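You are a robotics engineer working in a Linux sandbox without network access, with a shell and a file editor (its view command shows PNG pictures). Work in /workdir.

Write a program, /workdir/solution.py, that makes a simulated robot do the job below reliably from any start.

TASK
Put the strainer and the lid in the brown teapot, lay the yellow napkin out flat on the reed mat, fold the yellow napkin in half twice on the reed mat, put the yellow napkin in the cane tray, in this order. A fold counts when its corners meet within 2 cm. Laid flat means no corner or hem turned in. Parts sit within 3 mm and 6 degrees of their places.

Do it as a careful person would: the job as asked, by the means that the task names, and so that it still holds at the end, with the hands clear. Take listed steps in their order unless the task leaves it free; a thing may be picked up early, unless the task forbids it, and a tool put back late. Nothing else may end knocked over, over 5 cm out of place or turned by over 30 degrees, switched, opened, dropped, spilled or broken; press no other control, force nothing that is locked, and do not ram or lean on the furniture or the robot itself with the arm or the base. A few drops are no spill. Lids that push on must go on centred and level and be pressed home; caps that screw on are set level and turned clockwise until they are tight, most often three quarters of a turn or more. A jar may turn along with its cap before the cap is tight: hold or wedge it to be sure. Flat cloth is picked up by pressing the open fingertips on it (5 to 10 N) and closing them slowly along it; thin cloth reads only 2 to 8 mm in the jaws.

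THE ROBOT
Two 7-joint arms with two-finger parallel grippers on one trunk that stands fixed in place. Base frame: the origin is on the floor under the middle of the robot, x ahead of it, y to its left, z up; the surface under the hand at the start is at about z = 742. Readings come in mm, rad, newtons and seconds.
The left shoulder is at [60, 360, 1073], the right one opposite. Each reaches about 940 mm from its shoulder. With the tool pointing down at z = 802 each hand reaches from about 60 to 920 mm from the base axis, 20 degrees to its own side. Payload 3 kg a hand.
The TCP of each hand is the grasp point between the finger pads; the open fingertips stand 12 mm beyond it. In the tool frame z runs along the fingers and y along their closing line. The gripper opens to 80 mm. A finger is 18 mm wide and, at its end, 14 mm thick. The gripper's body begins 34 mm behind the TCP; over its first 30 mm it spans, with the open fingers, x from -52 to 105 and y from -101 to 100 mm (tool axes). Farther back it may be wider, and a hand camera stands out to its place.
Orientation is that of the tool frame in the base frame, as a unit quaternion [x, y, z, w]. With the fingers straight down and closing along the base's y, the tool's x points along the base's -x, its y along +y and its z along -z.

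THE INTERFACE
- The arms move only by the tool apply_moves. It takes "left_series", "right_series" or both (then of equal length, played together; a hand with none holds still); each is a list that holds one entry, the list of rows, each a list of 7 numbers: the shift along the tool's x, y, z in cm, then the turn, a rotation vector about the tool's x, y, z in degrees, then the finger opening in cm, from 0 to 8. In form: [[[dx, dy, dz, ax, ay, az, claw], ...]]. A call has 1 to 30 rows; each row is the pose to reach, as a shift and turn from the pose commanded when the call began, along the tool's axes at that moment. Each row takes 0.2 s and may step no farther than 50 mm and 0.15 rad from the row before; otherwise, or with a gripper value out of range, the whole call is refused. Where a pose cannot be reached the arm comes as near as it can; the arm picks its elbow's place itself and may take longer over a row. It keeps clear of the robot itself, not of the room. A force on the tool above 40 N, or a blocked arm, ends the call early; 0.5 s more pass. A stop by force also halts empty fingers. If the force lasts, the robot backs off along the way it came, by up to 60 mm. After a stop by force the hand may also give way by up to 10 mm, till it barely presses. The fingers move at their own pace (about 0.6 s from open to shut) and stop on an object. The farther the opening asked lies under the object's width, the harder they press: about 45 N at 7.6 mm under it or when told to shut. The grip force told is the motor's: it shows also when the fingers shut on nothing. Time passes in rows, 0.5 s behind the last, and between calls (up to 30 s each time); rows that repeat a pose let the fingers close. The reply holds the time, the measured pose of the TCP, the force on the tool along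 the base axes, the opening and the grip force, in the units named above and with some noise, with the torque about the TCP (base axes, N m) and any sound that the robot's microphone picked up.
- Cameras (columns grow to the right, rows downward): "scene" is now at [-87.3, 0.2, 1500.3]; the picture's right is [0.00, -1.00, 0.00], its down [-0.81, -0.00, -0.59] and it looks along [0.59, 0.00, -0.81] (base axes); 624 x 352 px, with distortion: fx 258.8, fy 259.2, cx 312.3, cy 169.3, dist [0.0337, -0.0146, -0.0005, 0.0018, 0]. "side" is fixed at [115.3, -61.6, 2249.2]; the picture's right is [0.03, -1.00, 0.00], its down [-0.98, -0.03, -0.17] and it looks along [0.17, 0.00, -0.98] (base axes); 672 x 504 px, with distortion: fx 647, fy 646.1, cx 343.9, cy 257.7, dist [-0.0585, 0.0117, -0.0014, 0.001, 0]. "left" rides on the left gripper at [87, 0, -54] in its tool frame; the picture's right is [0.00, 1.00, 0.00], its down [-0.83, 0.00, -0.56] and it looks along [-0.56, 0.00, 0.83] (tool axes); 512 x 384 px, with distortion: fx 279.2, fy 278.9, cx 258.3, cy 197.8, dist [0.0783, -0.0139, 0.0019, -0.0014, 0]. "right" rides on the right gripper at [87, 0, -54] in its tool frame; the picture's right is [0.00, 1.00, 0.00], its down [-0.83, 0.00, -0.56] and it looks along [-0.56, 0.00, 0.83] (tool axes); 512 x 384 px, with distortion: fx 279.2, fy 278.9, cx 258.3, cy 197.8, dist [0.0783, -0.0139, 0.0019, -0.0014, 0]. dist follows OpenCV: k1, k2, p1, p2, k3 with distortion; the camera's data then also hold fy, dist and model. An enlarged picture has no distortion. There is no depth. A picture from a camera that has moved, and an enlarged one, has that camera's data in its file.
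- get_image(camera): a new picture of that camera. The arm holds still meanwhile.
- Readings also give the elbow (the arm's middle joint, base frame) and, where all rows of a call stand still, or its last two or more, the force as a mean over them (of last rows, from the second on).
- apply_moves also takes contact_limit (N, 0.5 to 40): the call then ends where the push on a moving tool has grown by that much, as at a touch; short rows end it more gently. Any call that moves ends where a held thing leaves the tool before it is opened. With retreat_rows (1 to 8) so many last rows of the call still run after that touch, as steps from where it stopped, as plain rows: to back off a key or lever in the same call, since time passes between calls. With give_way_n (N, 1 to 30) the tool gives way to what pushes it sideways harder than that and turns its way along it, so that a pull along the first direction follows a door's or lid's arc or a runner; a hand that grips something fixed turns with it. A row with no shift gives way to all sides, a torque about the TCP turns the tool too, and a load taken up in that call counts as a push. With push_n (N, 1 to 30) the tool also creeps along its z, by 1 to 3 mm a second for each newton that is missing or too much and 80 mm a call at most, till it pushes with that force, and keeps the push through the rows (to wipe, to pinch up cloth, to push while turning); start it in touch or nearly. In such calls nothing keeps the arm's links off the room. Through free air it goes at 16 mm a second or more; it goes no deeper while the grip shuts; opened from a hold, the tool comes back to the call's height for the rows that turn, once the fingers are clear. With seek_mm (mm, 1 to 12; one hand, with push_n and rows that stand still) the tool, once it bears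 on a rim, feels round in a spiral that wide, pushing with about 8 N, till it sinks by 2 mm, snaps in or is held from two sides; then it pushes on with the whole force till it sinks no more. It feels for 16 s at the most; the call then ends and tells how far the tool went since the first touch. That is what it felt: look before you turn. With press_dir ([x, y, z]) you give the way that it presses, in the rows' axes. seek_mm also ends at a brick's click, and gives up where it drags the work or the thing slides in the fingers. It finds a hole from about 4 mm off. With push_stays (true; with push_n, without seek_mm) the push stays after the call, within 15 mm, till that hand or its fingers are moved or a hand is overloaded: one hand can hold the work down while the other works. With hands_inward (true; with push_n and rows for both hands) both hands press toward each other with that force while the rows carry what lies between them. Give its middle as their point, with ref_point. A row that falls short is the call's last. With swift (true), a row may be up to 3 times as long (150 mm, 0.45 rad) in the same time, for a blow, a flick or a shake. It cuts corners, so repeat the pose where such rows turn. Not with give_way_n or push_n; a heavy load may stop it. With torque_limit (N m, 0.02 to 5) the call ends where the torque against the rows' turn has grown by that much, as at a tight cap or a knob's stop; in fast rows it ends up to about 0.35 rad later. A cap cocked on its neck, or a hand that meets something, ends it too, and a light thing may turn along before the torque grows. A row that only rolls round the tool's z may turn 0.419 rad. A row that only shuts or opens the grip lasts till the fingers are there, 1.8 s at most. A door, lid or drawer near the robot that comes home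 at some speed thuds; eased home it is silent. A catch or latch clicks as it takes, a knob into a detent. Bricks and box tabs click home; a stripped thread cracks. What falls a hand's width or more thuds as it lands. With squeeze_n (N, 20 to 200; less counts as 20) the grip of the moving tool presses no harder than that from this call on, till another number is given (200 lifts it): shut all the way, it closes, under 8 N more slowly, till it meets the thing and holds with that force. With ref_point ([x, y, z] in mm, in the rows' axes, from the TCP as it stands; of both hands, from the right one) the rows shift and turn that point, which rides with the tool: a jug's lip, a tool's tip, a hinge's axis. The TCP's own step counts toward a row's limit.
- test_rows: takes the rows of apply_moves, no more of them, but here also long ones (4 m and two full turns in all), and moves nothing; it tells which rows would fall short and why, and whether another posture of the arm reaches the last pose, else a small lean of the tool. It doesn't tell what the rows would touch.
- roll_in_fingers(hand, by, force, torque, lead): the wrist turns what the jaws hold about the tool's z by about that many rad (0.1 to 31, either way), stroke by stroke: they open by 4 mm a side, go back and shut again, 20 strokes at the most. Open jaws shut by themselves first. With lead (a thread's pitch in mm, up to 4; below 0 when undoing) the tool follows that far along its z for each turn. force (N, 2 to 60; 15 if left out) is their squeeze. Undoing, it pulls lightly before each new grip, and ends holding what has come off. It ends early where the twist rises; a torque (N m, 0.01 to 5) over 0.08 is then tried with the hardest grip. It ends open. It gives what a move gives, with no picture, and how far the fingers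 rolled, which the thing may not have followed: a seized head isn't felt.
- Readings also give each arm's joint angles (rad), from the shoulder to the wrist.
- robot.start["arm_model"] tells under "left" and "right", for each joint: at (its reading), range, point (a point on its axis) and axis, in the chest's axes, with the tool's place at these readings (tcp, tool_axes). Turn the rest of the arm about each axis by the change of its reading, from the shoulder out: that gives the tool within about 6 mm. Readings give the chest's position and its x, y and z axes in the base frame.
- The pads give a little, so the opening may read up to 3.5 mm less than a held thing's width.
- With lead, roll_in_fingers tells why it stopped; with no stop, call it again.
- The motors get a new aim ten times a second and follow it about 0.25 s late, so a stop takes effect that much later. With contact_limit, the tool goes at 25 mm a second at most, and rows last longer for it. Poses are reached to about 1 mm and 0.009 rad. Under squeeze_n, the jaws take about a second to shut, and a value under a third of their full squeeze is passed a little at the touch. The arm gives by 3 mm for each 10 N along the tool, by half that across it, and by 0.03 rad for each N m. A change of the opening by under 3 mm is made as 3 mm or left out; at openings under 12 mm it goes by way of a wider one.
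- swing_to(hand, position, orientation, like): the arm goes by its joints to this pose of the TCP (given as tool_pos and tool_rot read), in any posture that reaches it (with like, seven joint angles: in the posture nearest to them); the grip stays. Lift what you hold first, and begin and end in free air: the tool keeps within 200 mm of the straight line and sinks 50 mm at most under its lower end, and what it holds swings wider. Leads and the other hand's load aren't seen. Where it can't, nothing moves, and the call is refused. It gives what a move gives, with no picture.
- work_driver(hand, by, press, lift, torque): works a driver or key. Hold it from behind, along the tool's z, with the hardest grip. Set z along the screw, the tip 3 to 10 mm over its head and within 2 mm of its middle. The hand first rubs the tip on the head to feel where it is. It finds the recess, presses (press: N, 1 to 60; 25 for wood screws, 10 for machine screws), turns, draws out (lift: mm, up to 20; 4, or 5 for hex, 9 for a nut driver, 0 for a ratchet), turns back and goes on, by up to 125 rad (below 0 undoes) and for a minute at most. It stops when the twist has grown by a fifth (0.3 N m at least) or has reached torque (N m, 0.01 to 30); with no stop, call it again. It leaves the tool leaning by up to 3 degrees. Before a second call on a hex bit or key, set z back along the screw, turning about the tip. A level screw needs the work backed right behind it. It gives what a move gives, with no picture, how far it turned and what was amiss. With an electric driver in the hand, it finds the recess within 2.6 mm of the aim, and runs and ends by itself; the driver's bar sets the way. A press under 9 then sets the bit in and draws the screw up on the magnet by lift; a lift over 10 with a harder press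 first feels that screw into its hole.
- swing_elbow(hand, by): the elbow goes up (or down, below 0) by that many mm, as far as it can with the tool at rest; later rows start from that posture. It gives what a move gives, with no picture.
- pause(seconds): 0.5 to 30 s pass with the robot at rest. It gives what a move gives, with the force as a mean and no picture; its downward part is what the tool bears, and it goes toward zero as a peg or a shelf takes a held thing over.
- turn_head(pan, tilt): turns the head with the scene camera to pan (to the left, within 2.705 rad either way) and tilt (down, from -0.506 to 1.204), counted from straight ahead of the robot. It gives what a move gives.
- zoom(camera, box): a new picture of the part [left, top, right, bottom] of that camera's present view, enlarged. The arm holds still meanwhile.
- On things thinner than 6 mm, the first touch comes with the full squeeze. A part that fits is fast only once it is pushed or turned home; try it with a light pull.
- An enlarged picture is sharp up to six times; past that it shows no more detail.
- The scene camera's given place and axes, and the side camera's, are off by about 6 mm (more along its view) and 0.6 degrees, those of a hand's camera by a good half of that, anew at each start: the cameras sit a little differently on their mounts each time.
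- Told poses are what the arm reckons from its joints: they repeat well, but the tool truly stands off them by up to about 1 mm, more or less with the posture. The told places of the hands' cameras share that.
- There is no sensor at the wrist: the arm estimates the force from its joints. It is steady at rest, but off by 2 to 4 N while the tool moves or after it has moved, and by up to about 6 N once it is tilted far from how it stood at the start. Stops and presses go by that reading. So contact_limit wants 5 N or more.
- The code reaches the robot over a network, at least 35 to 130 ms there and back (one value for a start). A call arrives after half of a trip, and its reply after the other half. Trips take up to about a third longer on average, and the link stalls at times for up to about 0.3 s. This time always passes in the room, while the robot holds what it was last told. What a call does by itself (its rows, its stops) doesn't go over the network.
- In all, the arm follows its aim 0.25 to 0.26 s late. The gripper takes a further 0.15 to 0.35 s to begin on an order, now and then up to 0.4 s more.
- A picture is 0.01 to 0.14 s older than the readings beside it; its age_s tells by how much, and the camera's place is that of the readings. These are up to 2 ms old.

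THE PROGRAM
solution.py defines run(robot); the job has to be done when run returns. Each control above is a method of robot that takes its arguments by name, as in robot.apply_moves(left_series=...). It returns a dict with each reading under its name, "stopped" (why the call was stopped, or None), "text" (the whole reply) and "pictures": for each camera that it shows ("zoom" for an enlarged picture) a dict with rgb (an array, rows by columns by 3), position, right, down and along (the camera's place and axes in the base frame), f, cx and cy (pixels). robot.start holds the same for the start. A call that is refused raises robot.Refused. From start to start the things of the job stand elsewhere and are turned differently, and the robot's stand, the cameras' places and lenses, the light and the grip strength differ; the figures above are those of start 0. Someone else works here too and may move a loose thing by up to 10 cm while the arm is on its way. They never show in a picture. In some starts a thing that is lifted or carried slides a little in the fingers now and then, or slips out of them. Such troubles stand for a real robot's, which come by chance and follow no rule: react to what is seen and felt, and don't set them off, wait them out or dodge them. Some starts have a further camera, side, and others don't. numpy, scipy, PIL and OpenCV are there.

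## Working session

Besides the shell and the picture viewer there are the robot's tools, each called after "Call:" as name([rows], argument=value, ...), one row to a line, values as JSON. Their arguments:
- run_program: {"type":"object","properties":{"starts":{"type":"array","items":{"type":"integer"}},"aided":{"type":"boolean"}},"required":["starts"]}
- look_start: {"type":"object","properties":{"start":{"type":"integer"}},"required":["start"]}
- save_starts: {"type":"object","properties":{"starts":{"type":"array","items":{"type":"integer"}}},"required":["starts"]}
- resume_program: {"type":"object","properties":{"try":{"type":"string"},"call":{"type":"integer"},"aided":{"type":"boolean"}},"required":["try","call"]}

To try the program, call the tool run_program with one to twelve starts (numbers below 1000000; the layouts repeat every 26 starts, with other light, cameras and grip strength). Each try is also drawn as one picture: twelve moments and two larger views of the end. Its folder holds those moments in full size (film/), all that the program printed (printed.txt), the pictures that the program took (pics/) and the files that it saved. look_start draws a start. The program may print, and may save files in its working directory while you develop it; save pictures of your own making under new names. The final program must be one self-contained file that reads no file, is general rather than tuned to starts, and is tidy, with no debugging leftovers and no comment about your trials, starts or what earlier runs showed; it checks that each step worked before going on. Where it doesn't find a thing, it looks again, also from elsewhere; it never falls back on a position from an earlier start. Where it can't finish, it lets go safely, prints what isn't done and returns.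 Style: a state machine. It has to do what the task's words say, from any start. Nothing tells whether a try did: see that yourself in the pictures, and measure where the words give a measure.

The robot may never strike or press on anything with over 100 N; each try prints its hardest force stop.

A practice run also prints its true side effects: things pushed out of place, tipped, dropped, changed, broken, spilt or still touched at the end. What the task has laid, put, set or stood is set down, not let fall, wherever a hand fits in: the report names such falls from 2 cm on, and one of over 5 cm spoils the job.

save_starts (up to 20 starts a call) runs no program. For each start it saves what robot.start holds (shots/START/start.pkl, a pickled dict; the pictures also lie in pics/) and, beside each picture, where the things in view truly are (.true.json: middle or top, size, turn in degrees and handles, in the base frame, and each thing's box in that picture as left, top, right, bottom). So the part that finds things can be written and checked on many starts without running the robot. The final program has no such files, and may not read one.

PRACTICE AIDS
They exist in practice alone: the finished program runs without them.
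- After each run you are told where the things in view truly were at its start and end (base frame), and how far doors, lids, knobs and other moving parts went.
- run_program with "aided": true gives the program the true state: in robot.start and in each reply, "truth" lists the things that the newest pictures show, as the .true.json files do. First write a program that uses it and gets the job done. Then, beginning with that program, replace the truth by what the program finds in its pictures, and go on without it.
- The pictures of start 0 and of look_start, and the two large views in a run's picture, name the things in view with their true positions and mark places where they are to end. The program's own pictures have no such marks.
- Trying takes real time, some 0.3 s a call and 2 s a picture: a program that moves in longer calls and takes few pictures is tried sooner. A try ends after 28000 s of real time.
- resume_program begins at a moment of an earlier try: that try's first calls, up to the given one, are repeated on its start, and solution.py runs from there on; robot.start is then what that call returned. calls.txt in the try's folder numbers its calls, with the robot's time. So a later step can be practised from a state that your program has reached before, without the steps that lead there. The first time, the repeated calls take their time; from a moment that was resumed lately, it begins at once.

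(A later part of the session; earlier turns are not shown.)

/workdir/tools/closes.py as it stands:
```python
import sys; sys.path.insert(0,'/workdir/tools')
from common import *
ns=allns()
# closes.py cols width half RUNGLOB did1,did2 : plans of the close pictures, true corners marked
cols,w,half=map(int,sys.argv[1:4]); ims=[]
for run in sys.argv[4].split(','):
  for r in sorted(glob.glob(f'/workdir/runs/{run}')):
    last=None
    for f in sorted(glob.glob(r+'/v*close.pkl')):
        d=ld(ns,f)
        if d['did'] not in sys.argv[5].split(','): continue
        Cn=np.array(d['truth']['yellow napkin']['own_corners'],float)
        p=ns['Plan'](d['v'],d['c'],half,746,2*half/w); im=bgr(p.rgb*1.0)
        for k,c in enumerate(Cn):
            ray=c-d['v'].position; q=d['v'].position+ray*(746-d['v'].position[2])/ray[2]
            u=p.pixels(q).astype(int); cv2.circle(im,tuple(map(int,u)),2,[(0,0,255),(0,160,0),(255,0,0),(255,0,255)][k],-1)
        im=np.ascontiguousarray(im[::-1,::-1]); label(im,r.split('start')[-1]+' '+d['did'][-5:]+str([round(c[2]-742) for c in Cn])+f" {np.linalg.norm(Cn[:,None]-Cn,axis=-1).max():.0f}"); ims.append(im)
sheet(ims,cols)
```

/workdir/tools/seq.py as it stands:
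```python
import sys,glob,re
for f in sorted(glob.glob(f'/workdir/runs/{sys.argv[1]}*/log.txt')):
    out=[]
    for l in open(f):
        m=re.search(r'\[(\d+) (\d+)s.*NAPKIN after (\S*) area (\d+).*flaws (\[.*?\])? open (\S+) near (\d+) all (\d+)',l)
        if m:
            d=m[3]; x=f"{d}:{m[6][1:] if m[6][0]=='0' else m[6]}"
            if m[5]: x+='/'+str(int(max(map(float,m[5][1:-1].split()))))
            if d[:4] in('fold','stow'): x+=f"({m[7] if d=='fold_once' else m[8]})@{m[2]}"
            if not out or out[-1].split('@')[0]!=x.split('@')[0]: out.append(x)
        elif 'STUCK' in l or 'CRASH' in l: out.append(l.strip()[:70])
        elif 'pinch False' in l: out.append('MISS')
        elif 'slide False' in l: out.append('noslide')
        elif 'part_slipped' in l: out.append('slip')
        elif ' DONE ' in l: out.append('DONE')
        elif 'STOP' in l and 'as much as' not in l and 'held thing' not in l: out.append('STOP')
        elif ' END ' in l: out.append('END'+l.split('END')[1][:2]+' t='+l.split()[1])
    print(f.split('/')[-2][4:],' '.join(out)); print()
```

Call:
run_program(starts=[153,154,155,156,157,158,159,160,161,162,163,164], aided=true)

```text
start 153: the program ran to its end; ended at 405 s after 199 calls; force stops 0; side effects: none; picture: runs/067_start153/film.png
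truly, at the start (base frame, mm): teapot strainer middle [726.0, 97.0, 768.0], turned 149.0 degrees; brown teapot lid middle [822.0, 150.0, 756.0], turned 92.0 degrees; yellow napkin middle [517.0, 185.0, 761.0], its own corners [[441.0, 194.0, 741.0], [501.0, 117.0, 741.0], [632.0, 175.0, 741.0], [493.0, 278.0, 756.0]], 22% lying open; reed mat top [565.0, -170.0, 742.0], turned 0.0 degrees; tea tray top [547.0, -520.0, 745.0], turned -90.0 degrees; brown teapot middle [670.0, -520.0, 785.0], turned -90.0 degrees; cane tray middle [547.0, -520.0, 751.0], turned -90.0 degrees
truly, at the end (base frame, mm): teapot strainer middle [673.0, -523.0, 808.0], turned 147.0 degrees; brown teapot lid middle [673.0, -523.0, 846.0], turned 92.0 degrees; yellow napkin middle [499.0, -530.0, 750.0], its own corners [[564.0, -462.0, 746.0], [564.0, -458.0, 757.0], [570.0, -468.0, 754.0], [562.0, -455.0, 746.0]], 25% lying open; reed mat top [565.0, -170.0, 742.0], turned 0.0 degrees; tea tray top [547.0, -520.0, 745.0], turned -90.0 degrees; brown teapot middle [671.0, -520.0, 785.0], turned -90.0 degrees; cane tray middle [547.0, -520.0, 751.0], turned -90.0 degrees
steps 5 t 405.1

start 154: the program ran to its end; ended at 407 s after 207 calls; force stops 0; side effects: none; picture: runs/067_start154/film.png
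truly, at the start (base frame, mm): teapot strainer middle [760.0, 86.0, 768.0], turned -80.0 degrees; brown teapot lid middle [712.0, 182.0, 756.0], turned -127.0 degrees; yellow napkin middle [495.0, 138.0, 762.0], its own corners [[410.0, 136.0, 741.0], [481.0, 74.0, 741.0], [609.0, 132.0, 741.0], [453.0, 193.0, 777.0]], 22% lying open; reed mat top [565.0, -170.0, 742.0], turned 0.0 degrees; tea tray top [547.0, -520.0, 745.0], turned -90.0 degrees; cane tray middle [547.0, -520.0, 751.0], turned -90.0 degrees
truly, at the end (base frame, mm): teapot strainer middle [669.0, -522.0, 808.0], turned -79.0 degrees; brown teapot lid middle [669.0, -524.0, 846.0], turned -127.0 degrees; yellow napkin middle [495.0, -513.0, 749.0], its own corners [[569.0, -433.0, 758.0], [466.0, -564.0, 767.0], [556.0, -430.0, 751.0], [552.0, -433.0, 754.0]], 26% lying open; reed mat top [565.0, -170.0, 742.0], turned 0.0 degrees; tea tray top [547.0, -520.0, 745.0], turned -90.0 degrees; brown teapot middle [670.0, -520.0, 785.0], turned -90.0 degrees; cane tray middle [547.0, -520.0, 751.0], turned -90.0 degrees
steps 5 t 407.1

start 155: the program ran to its end; ended at 371 s after 189 calls; force stops 2, the hardest at 40 N; side effects: none; picture: runs/067_start155/film.png
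truly, at the start (base frame, mm): teapot strainer middle [794.0, 28.0, 768.0], turned -100.0 degrees; brown teapot lid middle [895.0, 57.0, 756.0], turned 172.0 degrees; yellow napkin middle [602.0, 105.0, 759.0], its own corners [[505.0, 102.0, 741.0], [543.0, 33.0, 741.0], [682.0, 47.0, 742.0], [584.0, 124.0, 776.0]], 23% lying open; reed mat top [665.0, -270.0, 742.0], turned 0.0 degrees; tea tray top [647.0, -620.0, 745.0], turned -90.0 degrees
truly, at the end (base frame, mm): teapot strainer middle [769.0, -623.0, 808.0], turned -102.0 degrees; brown teapot lid middle [768.0, -624.0, 846.0], turned 172.0 degrees; yellow napkin middle [589.0, -621.0, 751.0], its own corners [[637.0, -535.0, 759.0], [629.0, -549.0, 762.0], [636.0, -531.0, 746.0], [632.0, -538.0, 747.0]], 23% lying open; reed mat top [665.0, -270.0, 742.0], turned 0.0 degrees; tea tray top [647.0, -620.0, 745.0], turned -90.0 degrees; cane tray middle [647.0, -620.0, 751.0], turned -90.0 degrees; brown teapot middle [769.0, -621.0, 785.0], turned -91.0 degrees; small oil dish middle [712.0, 800.0, 751.0], turned -90.0 degrees
steps 5 t 371.2

start 156: the program ran to its end; ended at 597 s after 302 calls; force stops 0; side effects: none; picture: runs/067_start156/film.png
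truly, at the start (base frame, mm): teapot strainer middle [595.0, 253.0, 768.0], turned -26.0 degrees; brown teapot lid middle [694.0, 322.0, 756.0], turned -24.0 degrees; yellow napkin middle [403.0, 375.0, 759.0], its own corners [[319.0, 367.0, 741.0], [335.0, 291.0, 741.0], [491.0, 331.0, 741.0], [369.0, 393.0, 760.0]], 21% lying open; reed mat top [465.0, -20.0, 742.0], turned 0.0 degrees; tea tray top [447.0, -370.0, 745.0], turned -90.0 degrees; brown teapot middle [570.0, -370.0, 785.0], turned -90.0 degrees; cane tray middle [447.0, -370.0, 751.0], turned -90.0 degrees
truly, at the end (base frame, mm): teapot strainer middle [569.0, -373.0, 808.0], turned -31.0 degrees; brown teapot lid middle [570.0, -374.0, 846.0], turned -27.0 degrees; yellow napkin middle [404.0, -369.0, 751.0], its own corners [[327.0, -310.0, 752.0], [341.0, -300.0, 747.0], [330.0, -331.0, 749.0], [332.0, -300.0, 755.0]], 25% lying open; reed mat top [465.0, -20.0, 742.0], turned 0.0 degrees; tea tray top [447.0, -370.0, 745.0], turned -90.0 degrees; brown teapot middle [570.0, -370.0, 785.0], turned -90.0 degrees; cane tray middle [447.0, -370.0, 751.0], turned -90.0 degrees
steps 5 t 597.4

start 157: the program ran to its end; ended at 388 s after 193 calls; force stops 0; side effects: none; picture: runs/067_start157/film.png
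truly, at the start (base frame, mm): teapot strainer middle [743.0, 131.0, 768.0], turned 114.0 degrees; brown teapot lid middle [642.0, 342.0, 756.0], turned 41.0 degrees; yellow napkin middle [364.0, 312.0, 758.0], its own corners [[295.0, 344.0, 741.0], [331.0, 262.0, 741.0], [465.0, 257.0, 747.0], [418.0, 421.0, 742.0]], 27% lying open; reed mat top [465.0, -20.0, 742.0], turned 0.0 degrees; tea tray top [447.0, -370.0, 745.0], turned -90.0 degrees
truly, at the end (base frame, mm): teapot strainer middle [570.0, -372.0, 808.0], turned 122.0 degrees; brown teapot lid middle [570.0, -373.0, 846.0], turned 42.0 degrees; yellow napkin middle [402.0, -363.0, 749.0], its own corners [[330.0, -304.0, 760.0], [335.0, -295.0, 760.0], [341.0, -288.0, 747.0], [337.0, -289.0, 747.0]], 26% lying open; reed mat top [465.0, -20.0, 742.0], turned 0.0 degrees; tea tray top [447.0, -370.0, 745.0], turned -90.0 degrees; brown teapot middle [570.0, -370.0, 785.0], turned -90.0 degrees; cane tray middle [447.0, -370.0, 751.0], turned -90.0 degrees
steps 5 t 388.4

start 158: the program ran to its end; ended at 54 s after 37 calls; force stops 0; side effects: none; picture: runs/067_start158/film.png
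truly, at the start (base frame, mm): teapot strainer middle [825.0, 313.0, 768.0], turned -67.0 degrees; brown teapot lid middle [873.0, 181.0, 756.0], turned 48.0 degrees; yellow napkin middle [636.0, 244.0, 759.0], its own corners [[555.0, 237.0, 741.0], [596.0, 149.0, 741.0], [758.0, 221.0, 741.0], [583.0, 259.0, 760.0]], 23% lying open; reed mat top [715.0, -120.0, 742.0], turned 0.0 degrees; tea tray top [697.0, -470.0, 745.0], turned -90.0 degrees
truly, at the end (base frame, mm): teapot strainer middle [829.0, 264.0, 767.0], turned -12.0 degrees; brown teapot lid middle [873.0, 181.0, 756.0], turned 48.0 degrees; yellow napkin middle [636.0, 244.0, 759.0], its own corners [[555.0, 237.0, 741.0], [596.0, 149.0, 741.0], [758.0, 221.0, 741.0], [583.0, 259.0, 760.0]], 23% lying open; reed mat top [715.0, -120.0, 742.0], turned 0.0 degrees; tea tray top [697.0, -470.0, 745.0], turned -90.0 degrees; cane tray middle [697.0, -470.0, 751.0], turned -90.0 degrees; brown teapot middle [820.0, -470.0, 785.0], turned -90.0 degrees
Stuck the strainer was not found standing on the table
steps 0 t 54.0

start 159: the program ran to its end; ended at 358 s after 192 calls; force stops 0; side effects: none; picture: runs/067_start159/film.png
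truly, at the start (base frame, mm): teapot strainer middle [745.0, 172.0, 768.0], turned 36.0 degrees; brown teapot lid middle [713.0, 301.0, 756.0], turned 14.0 degrees; yellow napkin middle [530.0, 237.0, 762.0], its own corners [[446.0, 222.0, 744.0], [519.0, 162.0, 741.0], [651.0, 236.0, 741.0], [490.0, 254.0, 777.0]], 23% lying open; reed mat top [615.0, -120.0, 742.0], turned 0.0 degrees; tea tray top [597.0, -470.0, 745.0], turned -90.0 degrees; brown teapot middle [720.0, -470.0, 785.0], turned -90.0 degrees; cane tray middle [597.0, -470.0, 751.0], turned -90.0 degrees
truly, at the end (base frame, mm): teapot strainer middle [719.0, -473.0, 808.0], turned 34.0 degrees; brown teapot lid middle [718.0, -474.0, 846.0], turned 14.0 degrees; yellow napkin middle [542.0, -472.0, 750.0], its own corners [[616.0, -423.0, 755.0], [597.0, -399.0, 746.0], [621.0, -401.0, 747.0], [618.0, -401.0, 755.0]], 26% lying open; reed mat top [615.0, -120.0, 742.0], turned 0.0 degrees; tea tray top [597.0, -470.0, 745.0], turned -90.0 degrees; cane tray middle [597.0, -470.0, 751.0], turned -90.0 degrees; brown teapot middle [720.0, -470.0, 785.0], turned -90.0 degrees
steps 5 t 357.8

start 160: the program ran to its end; ended at 506 s after 242 calls; force stops 0; side effects: none; picture: runs/067_start160/film.png
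truly, at the start (base frame, mm): teapot strainer middle [833.0, 142.0, 768.0], turned -125.0 degrees; brown teapot lid middle [658.0, 359.0, 756.0], turned 4.0 degrees; yellow napkin middle [462.0, 347.0, 756.0], its own corners [[361.0, 366.0, 741.0], [413.0, 297.0, 741.0], [560.0, 298.0, 741.0], [485.0, 425.0, 747.0]], 27% lying open; reed mat top [515.0, -20.0, 742.0], turned 0.0 degrees; tea tray top [497.0, -370.0, 745.0], turned -90.0 degrees; brown teapot middle [620.0, -370.0, 785.0], turned -90.0 degrees; cane tray middle [497.0, -370.0, 751.0], turned -90.0 degrees
truly, at the end (base frame, mm): teapot strainer middle [621.0, -373.0, 808.0], turned -123.0 degrees; brown teapot lid middle [621.0, -374.0, 846.0], turned 4.0 degrees; yellow napkin middle [442.0, -370.0, 751.0], its own corners [[508.0, -295.0, 749.0], [505.0, -308.0, 748.0], [509.0, -302.0, 758.0], [518.0, -306.0, 759.0]], 25% lying open; reed mat top [515.0, -20.0, 742.0], turned 0.0 degrees; tea tray top [497.0, -370.0, 745.0], turned -90.0 degrees; brown teapot middle [620.0, -370.0, 785.0], turned -90.0 degrees; cane tray middle [497.0, -370.0, 751.0], turned -90.0 degrees
steps 5 t 506.3

start 161: the program ran to its end; ended at 505 s after 242 calls; force stops 0; side effects: none; picture: runs/067_start161/film.png
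truly, at the start (base frame, mm): teapot strainer middle [739.0, 324.0, 768.0], turned 4.0 degrees; brown teapot lid middle [672.0, 449.0, 756.0], turned 21.0 degrees; yellow napkin middle [452.0, 451.0, 761.0], its own corners [[372.0, 447.0, 749.0], [439.0, 372.0, 741.0], [556.0, 428.0, 741.0], [403.0, 488.0, 764.0]], 21% lying open; reed mat top [515.0, 80.0, 742.0], turned 0.0 degrees; tea tray top [497.0, -270.0, 745.0], turned -90.0 degrees; brown teapot middle [620.0, -270.0, 785.0], turned -90.0 degrees
truly, at the end (base frame, mm): teapot strainer middle [621.0, -273.0, 808.0], turned 4.0 degrees; brown teapot lid middle [622.0, -273.0, 846.0], turned 21.0 degrees; yellow napkin middle [447.0, -266.0, 749.0], its own corners [[368.0, -211.0, 762.0], [373.0, -197.0, 754.0], [380.0, -200.0, 746.0], [377.0, -203.0, 746.0]], 26% lying open; reed mat top [515.0, 80.0, 742.0], turned 0.0 degrees; tea tray top [497.0, -270.0, 745.0], turned -90.0 degrees; brown teapot middle [620.0, -270.0, 785.0], turned -90.0 degrees; cane tray middle [497.0, -270.0, 751.0], turned -90.0 degrees
steps 5 t 504.6

start 162: the program ran to its end; ended at 476 s after 248 calls; force stops 0; side effects: none; picture: runs/067_start162/film.png
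truly, at the start (base frame, mm): teapot strainer middle [755.0, 181.0, 768.0], turned -62.0 degrees; brown teapot lid middle [745.0, 355.0, 756.0], turned 121.0 degrees; yellow napkin middle [556.0, 238.0, 755.0], its own corners [[466.0, 248.0, 747.0], [525.0, 180.0, 742.0], [628.0, 165.0, 747.0], [524.0, 273.0, 757.0]], 25% lying open; reed mat top [615.0, -120.0, 742.0], turned 0.0 degrees; tea tray top [597.0, -470.0, 745.0], turned -90.0 degrees; cane tray middle [597.0, -470.0, 751.0], turned -90.0 degrees; brown teapot middle [720.0, -470.0, 785.0], turned -90.0 degrees
truly, at the end (base frame, mm): teapot strainer middle [720.0, -474.0, 808.0], turned -60.0 degrees; brown teapot lid middle [720.0, -475.0, 846.0], turned 121.0 degrees; yellow napkin middle [548.0, -469.0, 750.0], its own corners [[616.0, -401.0, 762.0], [611.0, -397.0, 747.0], [610.0, -390.0, 746.0], [620.0, -419.0, 762.0]], 25% lying open; reed mat top [615.0, -120.0, 742.0], turned 0.0 degrees; tea tray top [597.0, -470.0, 745.0], turned -90.0 degrees; brown teapot middle [720.0, -470.0, 785.0], turned -90.0 degrees; cane tray middle [597.0, -470.0, 751.0], turned -90.0 degrees
steps 5 t 476.0

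start 163: the program ran to its end; ended at 470 s after 223 calls; force stops 0; side effects: none; picture: runs/067_start163/film.png
truly, at the start (base frame, mm): teapot strainer middle [672.0, 234.0, 768.0], turned -63.0 degrees; brown teapot lid middle [681.0, 424.0, 756.0], turned 13.0 degrees; yellow napkin middle [468.0, 339.0, 760.0], its own corners [[391.0, 335.0, 741.0], [465.0, 270.0, 741.0], [586.0, 335.0, 741.0], [418.0, 376.0, 759.0]], 22% lying open; reed mat top [565.0, -20.0, 742.0], turned 0.0 degrees; tea tray top [547.0, -370.0, 745.0], turned -90.0 degrees; brown teapot middle [670.0, -370.0, 785.0], turned -90.0 degrees; cane tray middle [547.0, -370.0, 751.0], turned -90.0 degrees
truly, at the end (base frame, mm): teapot strainer middle [671.0, -373.0, 808.0], turned -64.0 degrees; brown teapot lid middle [671.0, -373.0, 846.0], turned 13.0 degrees; yellow napkin middle [503.0, -365.0, 750.0], its own corners [[581.0, -315.0, 761.0], [582.0, -303.0, 763.0], [577.0, -303.0, 751.0], [574.0, -302.0, 746.0]], 25% lying open; reed mat top [565.0, -20.0, 742.0], turned 0.0 degrees; tea tray top [547.0, -370.0, 745.0], turned -90.0 degrees; brown teapot middle [670.0, -370.0, 785.0], turned -90.0 degrees; cane tray middle [547.0, -370.0, 751.0], turned -90.0 degrees
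steps 5 t 470.3

start 164: the program ran to its end; ended at 338 s after 184 calls; force stops 0; side effects: none; picture: runs/067_start164/film.png
truly, at the start (base frame, mm): teapot strainer middle [732.0, 92.0, 768.0], turned 63.0 degrees; brown teapot lid middle [740.0, 213.0, 756.0], turned 169.0 degrees; yellow napkin middle [536.0, 123.0, 760.0], its own corners [[453.0, 118.0, 746.0], [526.0, 56.0, 741.0], [651.0, 123.0, 741.0], [497.0, 148.0, 768.0]], 21% lying open; reed mat top [615.0, -220.0, 742.0], turned 0.0 degrees; tea tray top [597.0, -570.0, 745.0], turned -90.0 degrees
truly, at the end (base frame, mm): teapot strainer middle [720.0, -574.0, 808.0], turned 62.0 degrees; brown teapot lid middle [720.0, -573.0, 846.0], turned 169.0 degrees; yellow napkin middle [551.0, -570.0, 749.0], its own corners [[620.0, -493.0, 758.0], [617.0, -506.0, 760.0], [619.0, -502.0, 746.0], [616.0, -501.0, 748.0]], 26% lying open; reed mat top [615.0, -220.0, 742.0], turned 0.0 degrees; tea tray top [597.0, -570.0, 745.0], turned -90.0 degrees; brown teapot middle [720.0, -570.0, 785.0], turned -90.0 degrees; cane tray middle [597.0, -570.0, 751.0], turned -90.0 degrees
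steps 5 t 338.4
```

```bash
cd /workdir; python3 tools/seq.py 067; python3 tools/stages.py 067
```

```text
start153 :.22 drag:.31 lay:.65 lay:.94/13 comb0:.96/0 iron3:.94/6 comb4:.96/6 iron4:.97/1 tauten:.98/2 fold_once:.5(16)@317 turn_strip:.51 fold_again:.27(20)@369 stow:.25(17)@402 END 5 t=405s

start154 :.22 drag:.28 lay:.64 lay:.93/21 comb6:.96/12 comb4:.99/3 comb4:.98/4 iron4:.92/1 tauten:.97/-6 fold_once:.49(11)@312 turn_strip:.49 fold_again:.28(170)@371 stow:.26(167)@404 END 5 t=407s

start155 :.25 drag:.37 STOP lay:.72 lay:.97/1 STOP iron3:.95/-2 tauten:.97/-3 fold_once:.48(14)@281 turn_strip:.49 fold_again:.27(18)@335 stow:.23(25)@368 END 5 t=371s

start156 slip slip :.21 drag:.28 drag:.52 lay:.57 lay:.86/22 comb2:.93/13 iron2:.92/7 comb2:.94/8 iron2:.9/9 iron4:.93/9 lay:.94/6 comb0:.95/6 iron0:.95/5 comb0:.96/6 iron1:.95/6 tauten:.96/5 tauten:.96/4 fold_once:.49(31)@494 turn_strip:.51 fold_again:.26(32)@555 stow:.25(33)@593 END 5 t=597s

start157 :.27 MISS drag:.31 drag:.42 lay:.74 lay:.94/22 comb6:.98/0 fold_once:.5(12)@289 turn_strip:.5 fold_again:.26(14)@345 stow:.26(23)@385 END 5 t=388s

start158 slip [36 51s 80] STUCK the strainer was not found standing on the table END 0 t=54s

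start159 slip :.23 drag:.4 lay:.38 lay:.95/5 iron3:.95/-4 tauten:.99/-7 fold_once:.51(24)@268 turn_strip:.51 fold_again:.28(139)@322 stow:.26(32)@355 END 5 t=358s

start160 :.27 drag:.42 lay:.45 lay:.68 lay:.84/4 tauten:.93/4 iron0:.93/3 iron1:.93/3 turn_round:.91/4 comb7:.93/4 iron7:.94/2 fold_once:.93/5(279)@333 iron6:.94/4 iron6:.94/3 tauten:.94/4 fold_once:.5(11)@413 turn_strip:.51 fold_again:.27(22)@470 stow:.25(18)@503 END 5 t=506s

start161 :.21 drag:.27 MISS lay:.26 lay:.44 lay:.56 lay:.87/19 comb2:.94/19 comb6:.95/5 comb4:.96/4 iron4:.97/0 tauten:.99/-2 fold_once:.51(15)@403 turn_strip:.51 fold_again:.27(16)@457 stow:.26(23)@497 END 5 t=505s

start162 slip :.25 drag:.37 lay:.41 lay:.49 lay:.8/20 lay:.94/5 comb2:.94/4 iron5:.93/2 iron4:.94/1 tauten:.98/1 fold_once:.49(7)@384 turn_strip:.5 fold_again:.27(21)@441 stow:.25(35)@473 END 5 t=476s

start163 :.22 drag:.44 lay:.37 lay:.39 lay:.45 lay:.52 lay:.91/47 comb4:.97/3 comb4:.96/3 tauten:.98/3 fold_once:.49(13)@376 turn_strip:.5 fold_again:.27(17)@434 stow:.25(21)@467 END 5 t=470s

start164 :.21 drag:.34 lay:.48 lay:.94/-1 tauten:.97/-5 fold_once:.48(14)@241 turn_strip:.49 fold_again:.27(16)@303 stow:.26(15)@336 END 5 t=338s

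fold_once
153 V o [1.9, 2.2] len (280,289,284,296) | R tip (-0,-10,-12) drag (3,3) sw (2,2) err (-11,2,11) | L tip (1,4,4) drag (1,1) sw (-3,0) err (2,-5,7)
154 V o [2.0, 2.0] len (297,288,295,292) | R tip (-1,-16,-12) drag (-5,-0) sw (-1,2) err (4,0,10) | L tip (1,11,-12) drag (5,-1) sw (-3,-0) err (-7,2,4)
155 V o [1.7, 2.2] len (288,290,293,288) | R tip (-1,-17,-13) drag (-0,3) sw (-4,1) err (2,-7,12) | L tip (-0,-2,7) drag (-1,2) sw (-3,-2) err (3,-5,4)
156 V o [1.9, 2.2] len (291,292,267,291) | R tip (0,18,-12) drag (5,-1) sw (-4,-2) err (9,30,2) | L tip (-0,13,-10) drag (-1,-4) sw (-2,0) err (-4,1,8)
157 V o [2.0, 2.0] len (287,285,289,286) | R tip (-0,-7,7) drag (2,0) sw (-2,1) err (-3,-0,1) | L tip (0,9,-12) drag (1,-1) sw (0,-1) err (0,0,12)
159 V o [2.0, 2.0] len (294,296,293,292) | R tip (0,-11,-13) drag (-3,-0) sw (-7,-0) err (-0,2,11) | L tip (0,15,8) drag (1,1) sw (-1,-1) err (22,-9,4)
160 V o [1.8, 1.8] len (285,279,271,291) | R tip (0,-16,-3) drag (0,0) sw (0,2) err (-6,3,4) | L tip (-0,-3,3) drag (2,-1) sw (1,-1) err (-2,-10,4)
161 V o [1.9, 1.9] len (294,294,295,293) | R tip (0,-13,-1) drag (-6,1) sw (-2,1) err (-3,-4,2) | L tip (1,12,-13) drag (6,-2) sw (-1,-0) err (-9,-2,12)
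162 V o [2.0, 2.2] len (290,285,295,293) | R tip (-1,-6,-1) drag (2,-0) sw (-4,0) err (-1,-1,7) | L tip (-1,-3,6) drag (4,-0) sw (1,-1) err (2,-5,0)
163 V o [2.0, 2.2] len (296,283,293,289) | R tip (1,-11,-13) drag (-0,1) sw (-2,2) err (-2,1,10) | L tip (-0,14,-10) drag (5,-2) sw (-0,1) err (-1,7,11)
164 V o [1.9, 1.9] len (290,294,291,290) | R tip (1,-12,-11) drag (3,3) sw (-3,0) err (-1,-1,7) | L tip (0,15,-11) drag (2,-2) sw (-2,1) err (-8,1,12)
fold_again
153 V o [2.6, 2.9] R pre (-3,-11,-11) (-6,-1,7) tips (-0,-8,-9) (-0,-6,2) drag (-8,3) (-9,3) end (12,3,8) (18,0,4) (-2,-1,0)
154 V o [2.3, 2.6] R pre (-0,4,-10) (-2,-7,-4) tips (-40,-0,-32) (1,-10,-11) drag (-1,-2) (-2,-5) end (-116,105,10) (7,-12,4) (-1,-1,-0)
155 V o [2.5, 3.1] R pre (-7,-1,12) (-4,-3,5) tips (-1,-19,-9) (-0,-11,-13) drag (4,3) (-0,-2) end (5,-6,11) (-7,6,15) (1,1,0)
156 V o [2.6, 3.1] L pre (-2,-4,9) (-29,9,3) tips (-0,10,2) (-0,12,3) drag (4,1) (6,-3) end (16,1,6) (5,6,2) (-15,6,2)
157 V o [3.5, 7.8] L pre (-0,-1,12) (-1,4,1) tips (1,16,-4) (1,11,-6) drag (5,2) (7,1) end (4,2,10) (-1,2,13) (-1,3,0)
159 V o [3.6, 8.4] R pre (-3,-1,-10) (-7,-23,3) tips (-2,-11,-13) (-2,-15,-9) drag (5,2) (1,1) end (-106,80,3) (-0,-10,9) (-1,-12,0)
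160 V o [2.4, 2.8] R pre (-1,-7,-4) (-10,2,4) tips (0,-7,-11) (-0,-3,-4) drag (1,10) (-1,7) end (12,-10,10) (14,-1,8) (-4,3,0)
161 V o [3.0, 2.3] L pre (-3,10,-12) (-4,3,-2) tips (0,8,-6) (1,1,2) drag (2,-6) (0,-6) end (5,5,14) (7,4,8) (-2,2,0)
162 V o [2.5, 2.5] R pre (-1,2,7) (-6,-1,0) tips (-0,-14,-6) (-1,-13,-13) drag (-3,5) (-4,4) end (11,-9,13) (-6,-12,15) (-1,-0,0)
163 V o [2.6, 3.3] R pre (-2,-3,-9) (-7,-1,-11) tips (0,-16,-12) (0,-14,-7) drag (2,6) (2,3) end (-6,-8,12) (6,-7,11) (-4,-0,-1)
164 V o [7.0, 2.7] R pre (-2,1,8) (-1,-7,-12) tips (0,-10,-4) (0,-6,-12) drag (-0,7) (-1,4) end (9,-6,12) (-4,-2,12) (-1,-1,-0)
```

```bash
cd /workdir; python3 tools/closes.py 4 440 110 '067*' fold_again
```

```text
(no output)
```

View /tmp/m.png

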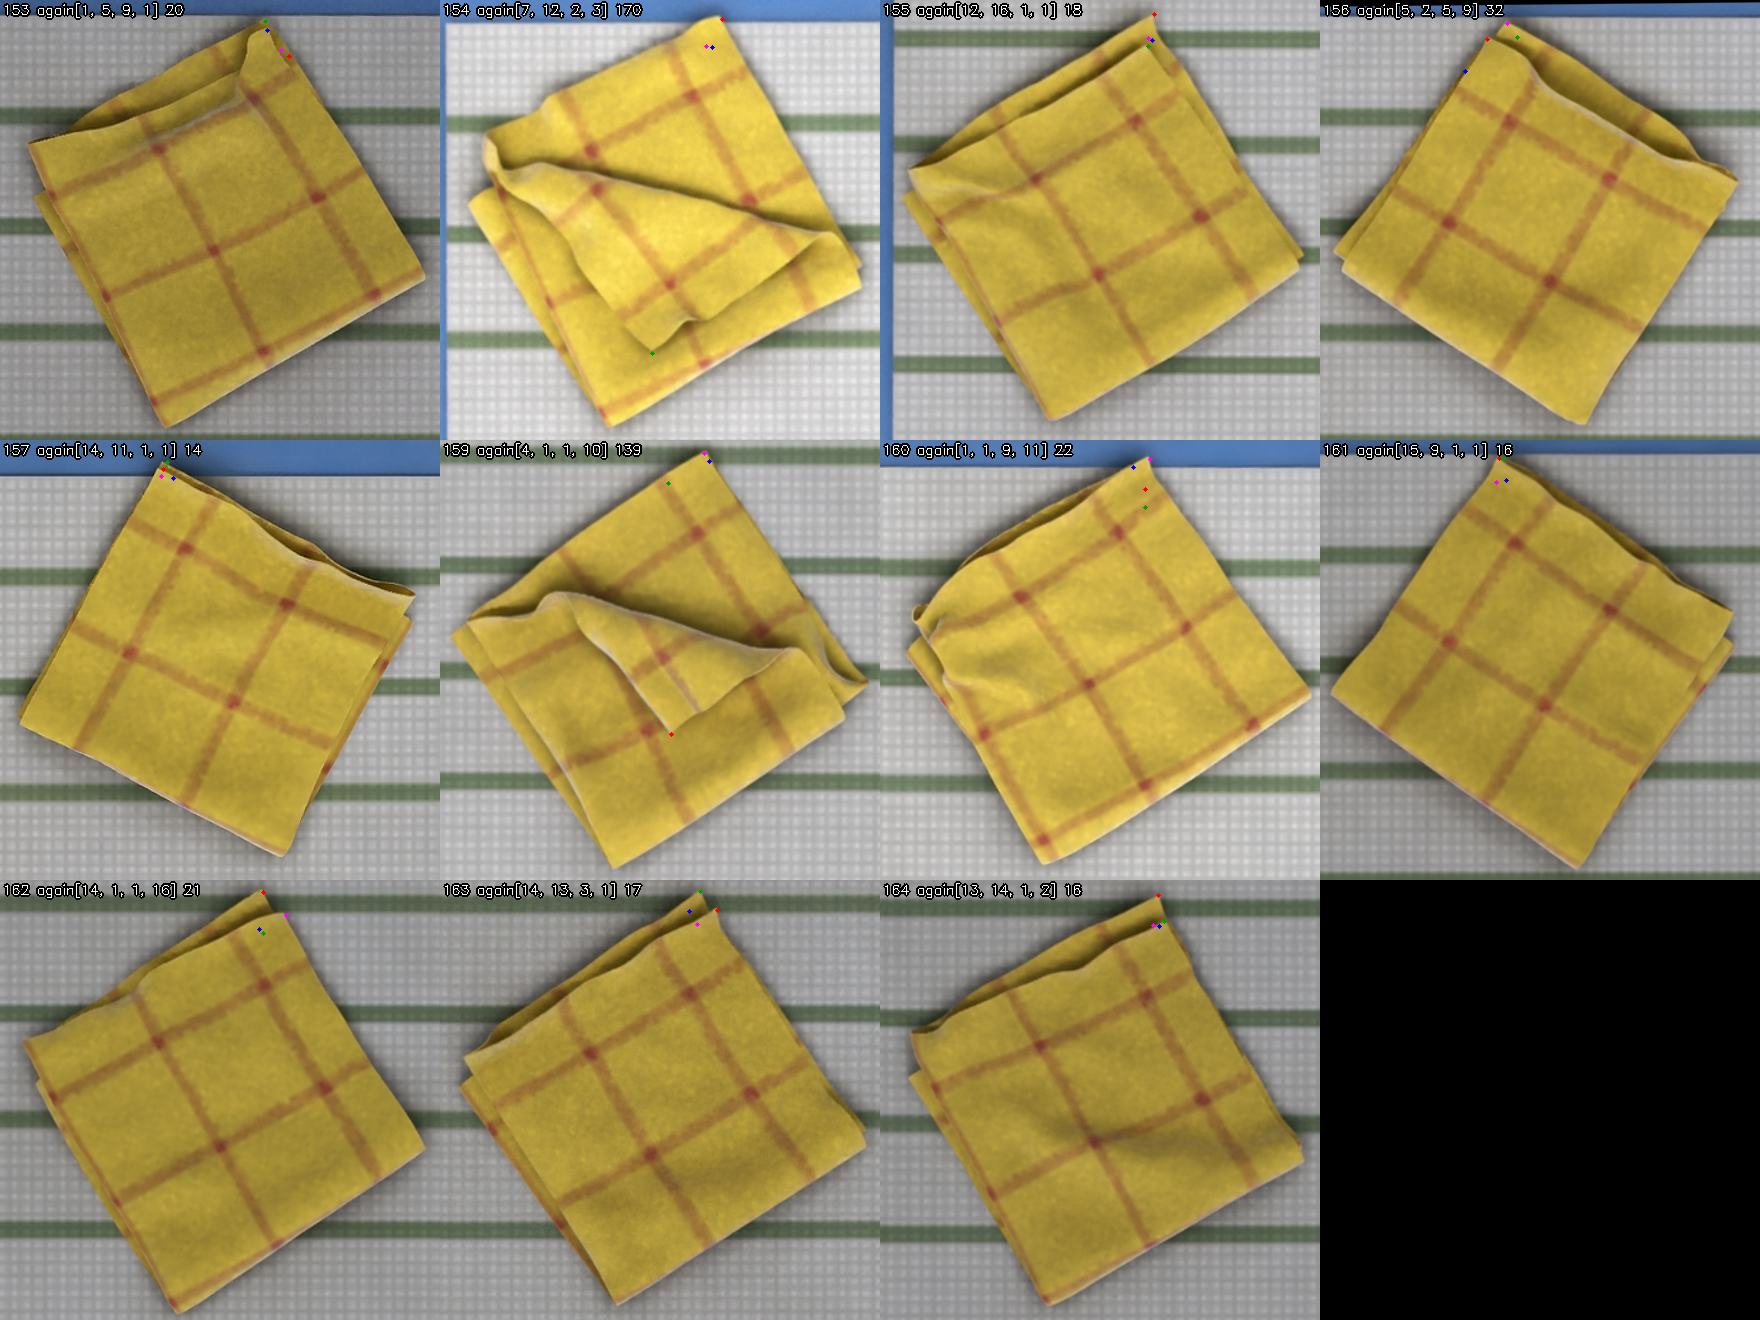

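```bash
cd /workdir; python3 tools/closes.py 4 440 175 '067*' fold_once; cp /tmp/m.png /tmp/m1.png; python3 tools/closes.py 4 400 110 '067*' stow
```

```text
(no output)
```

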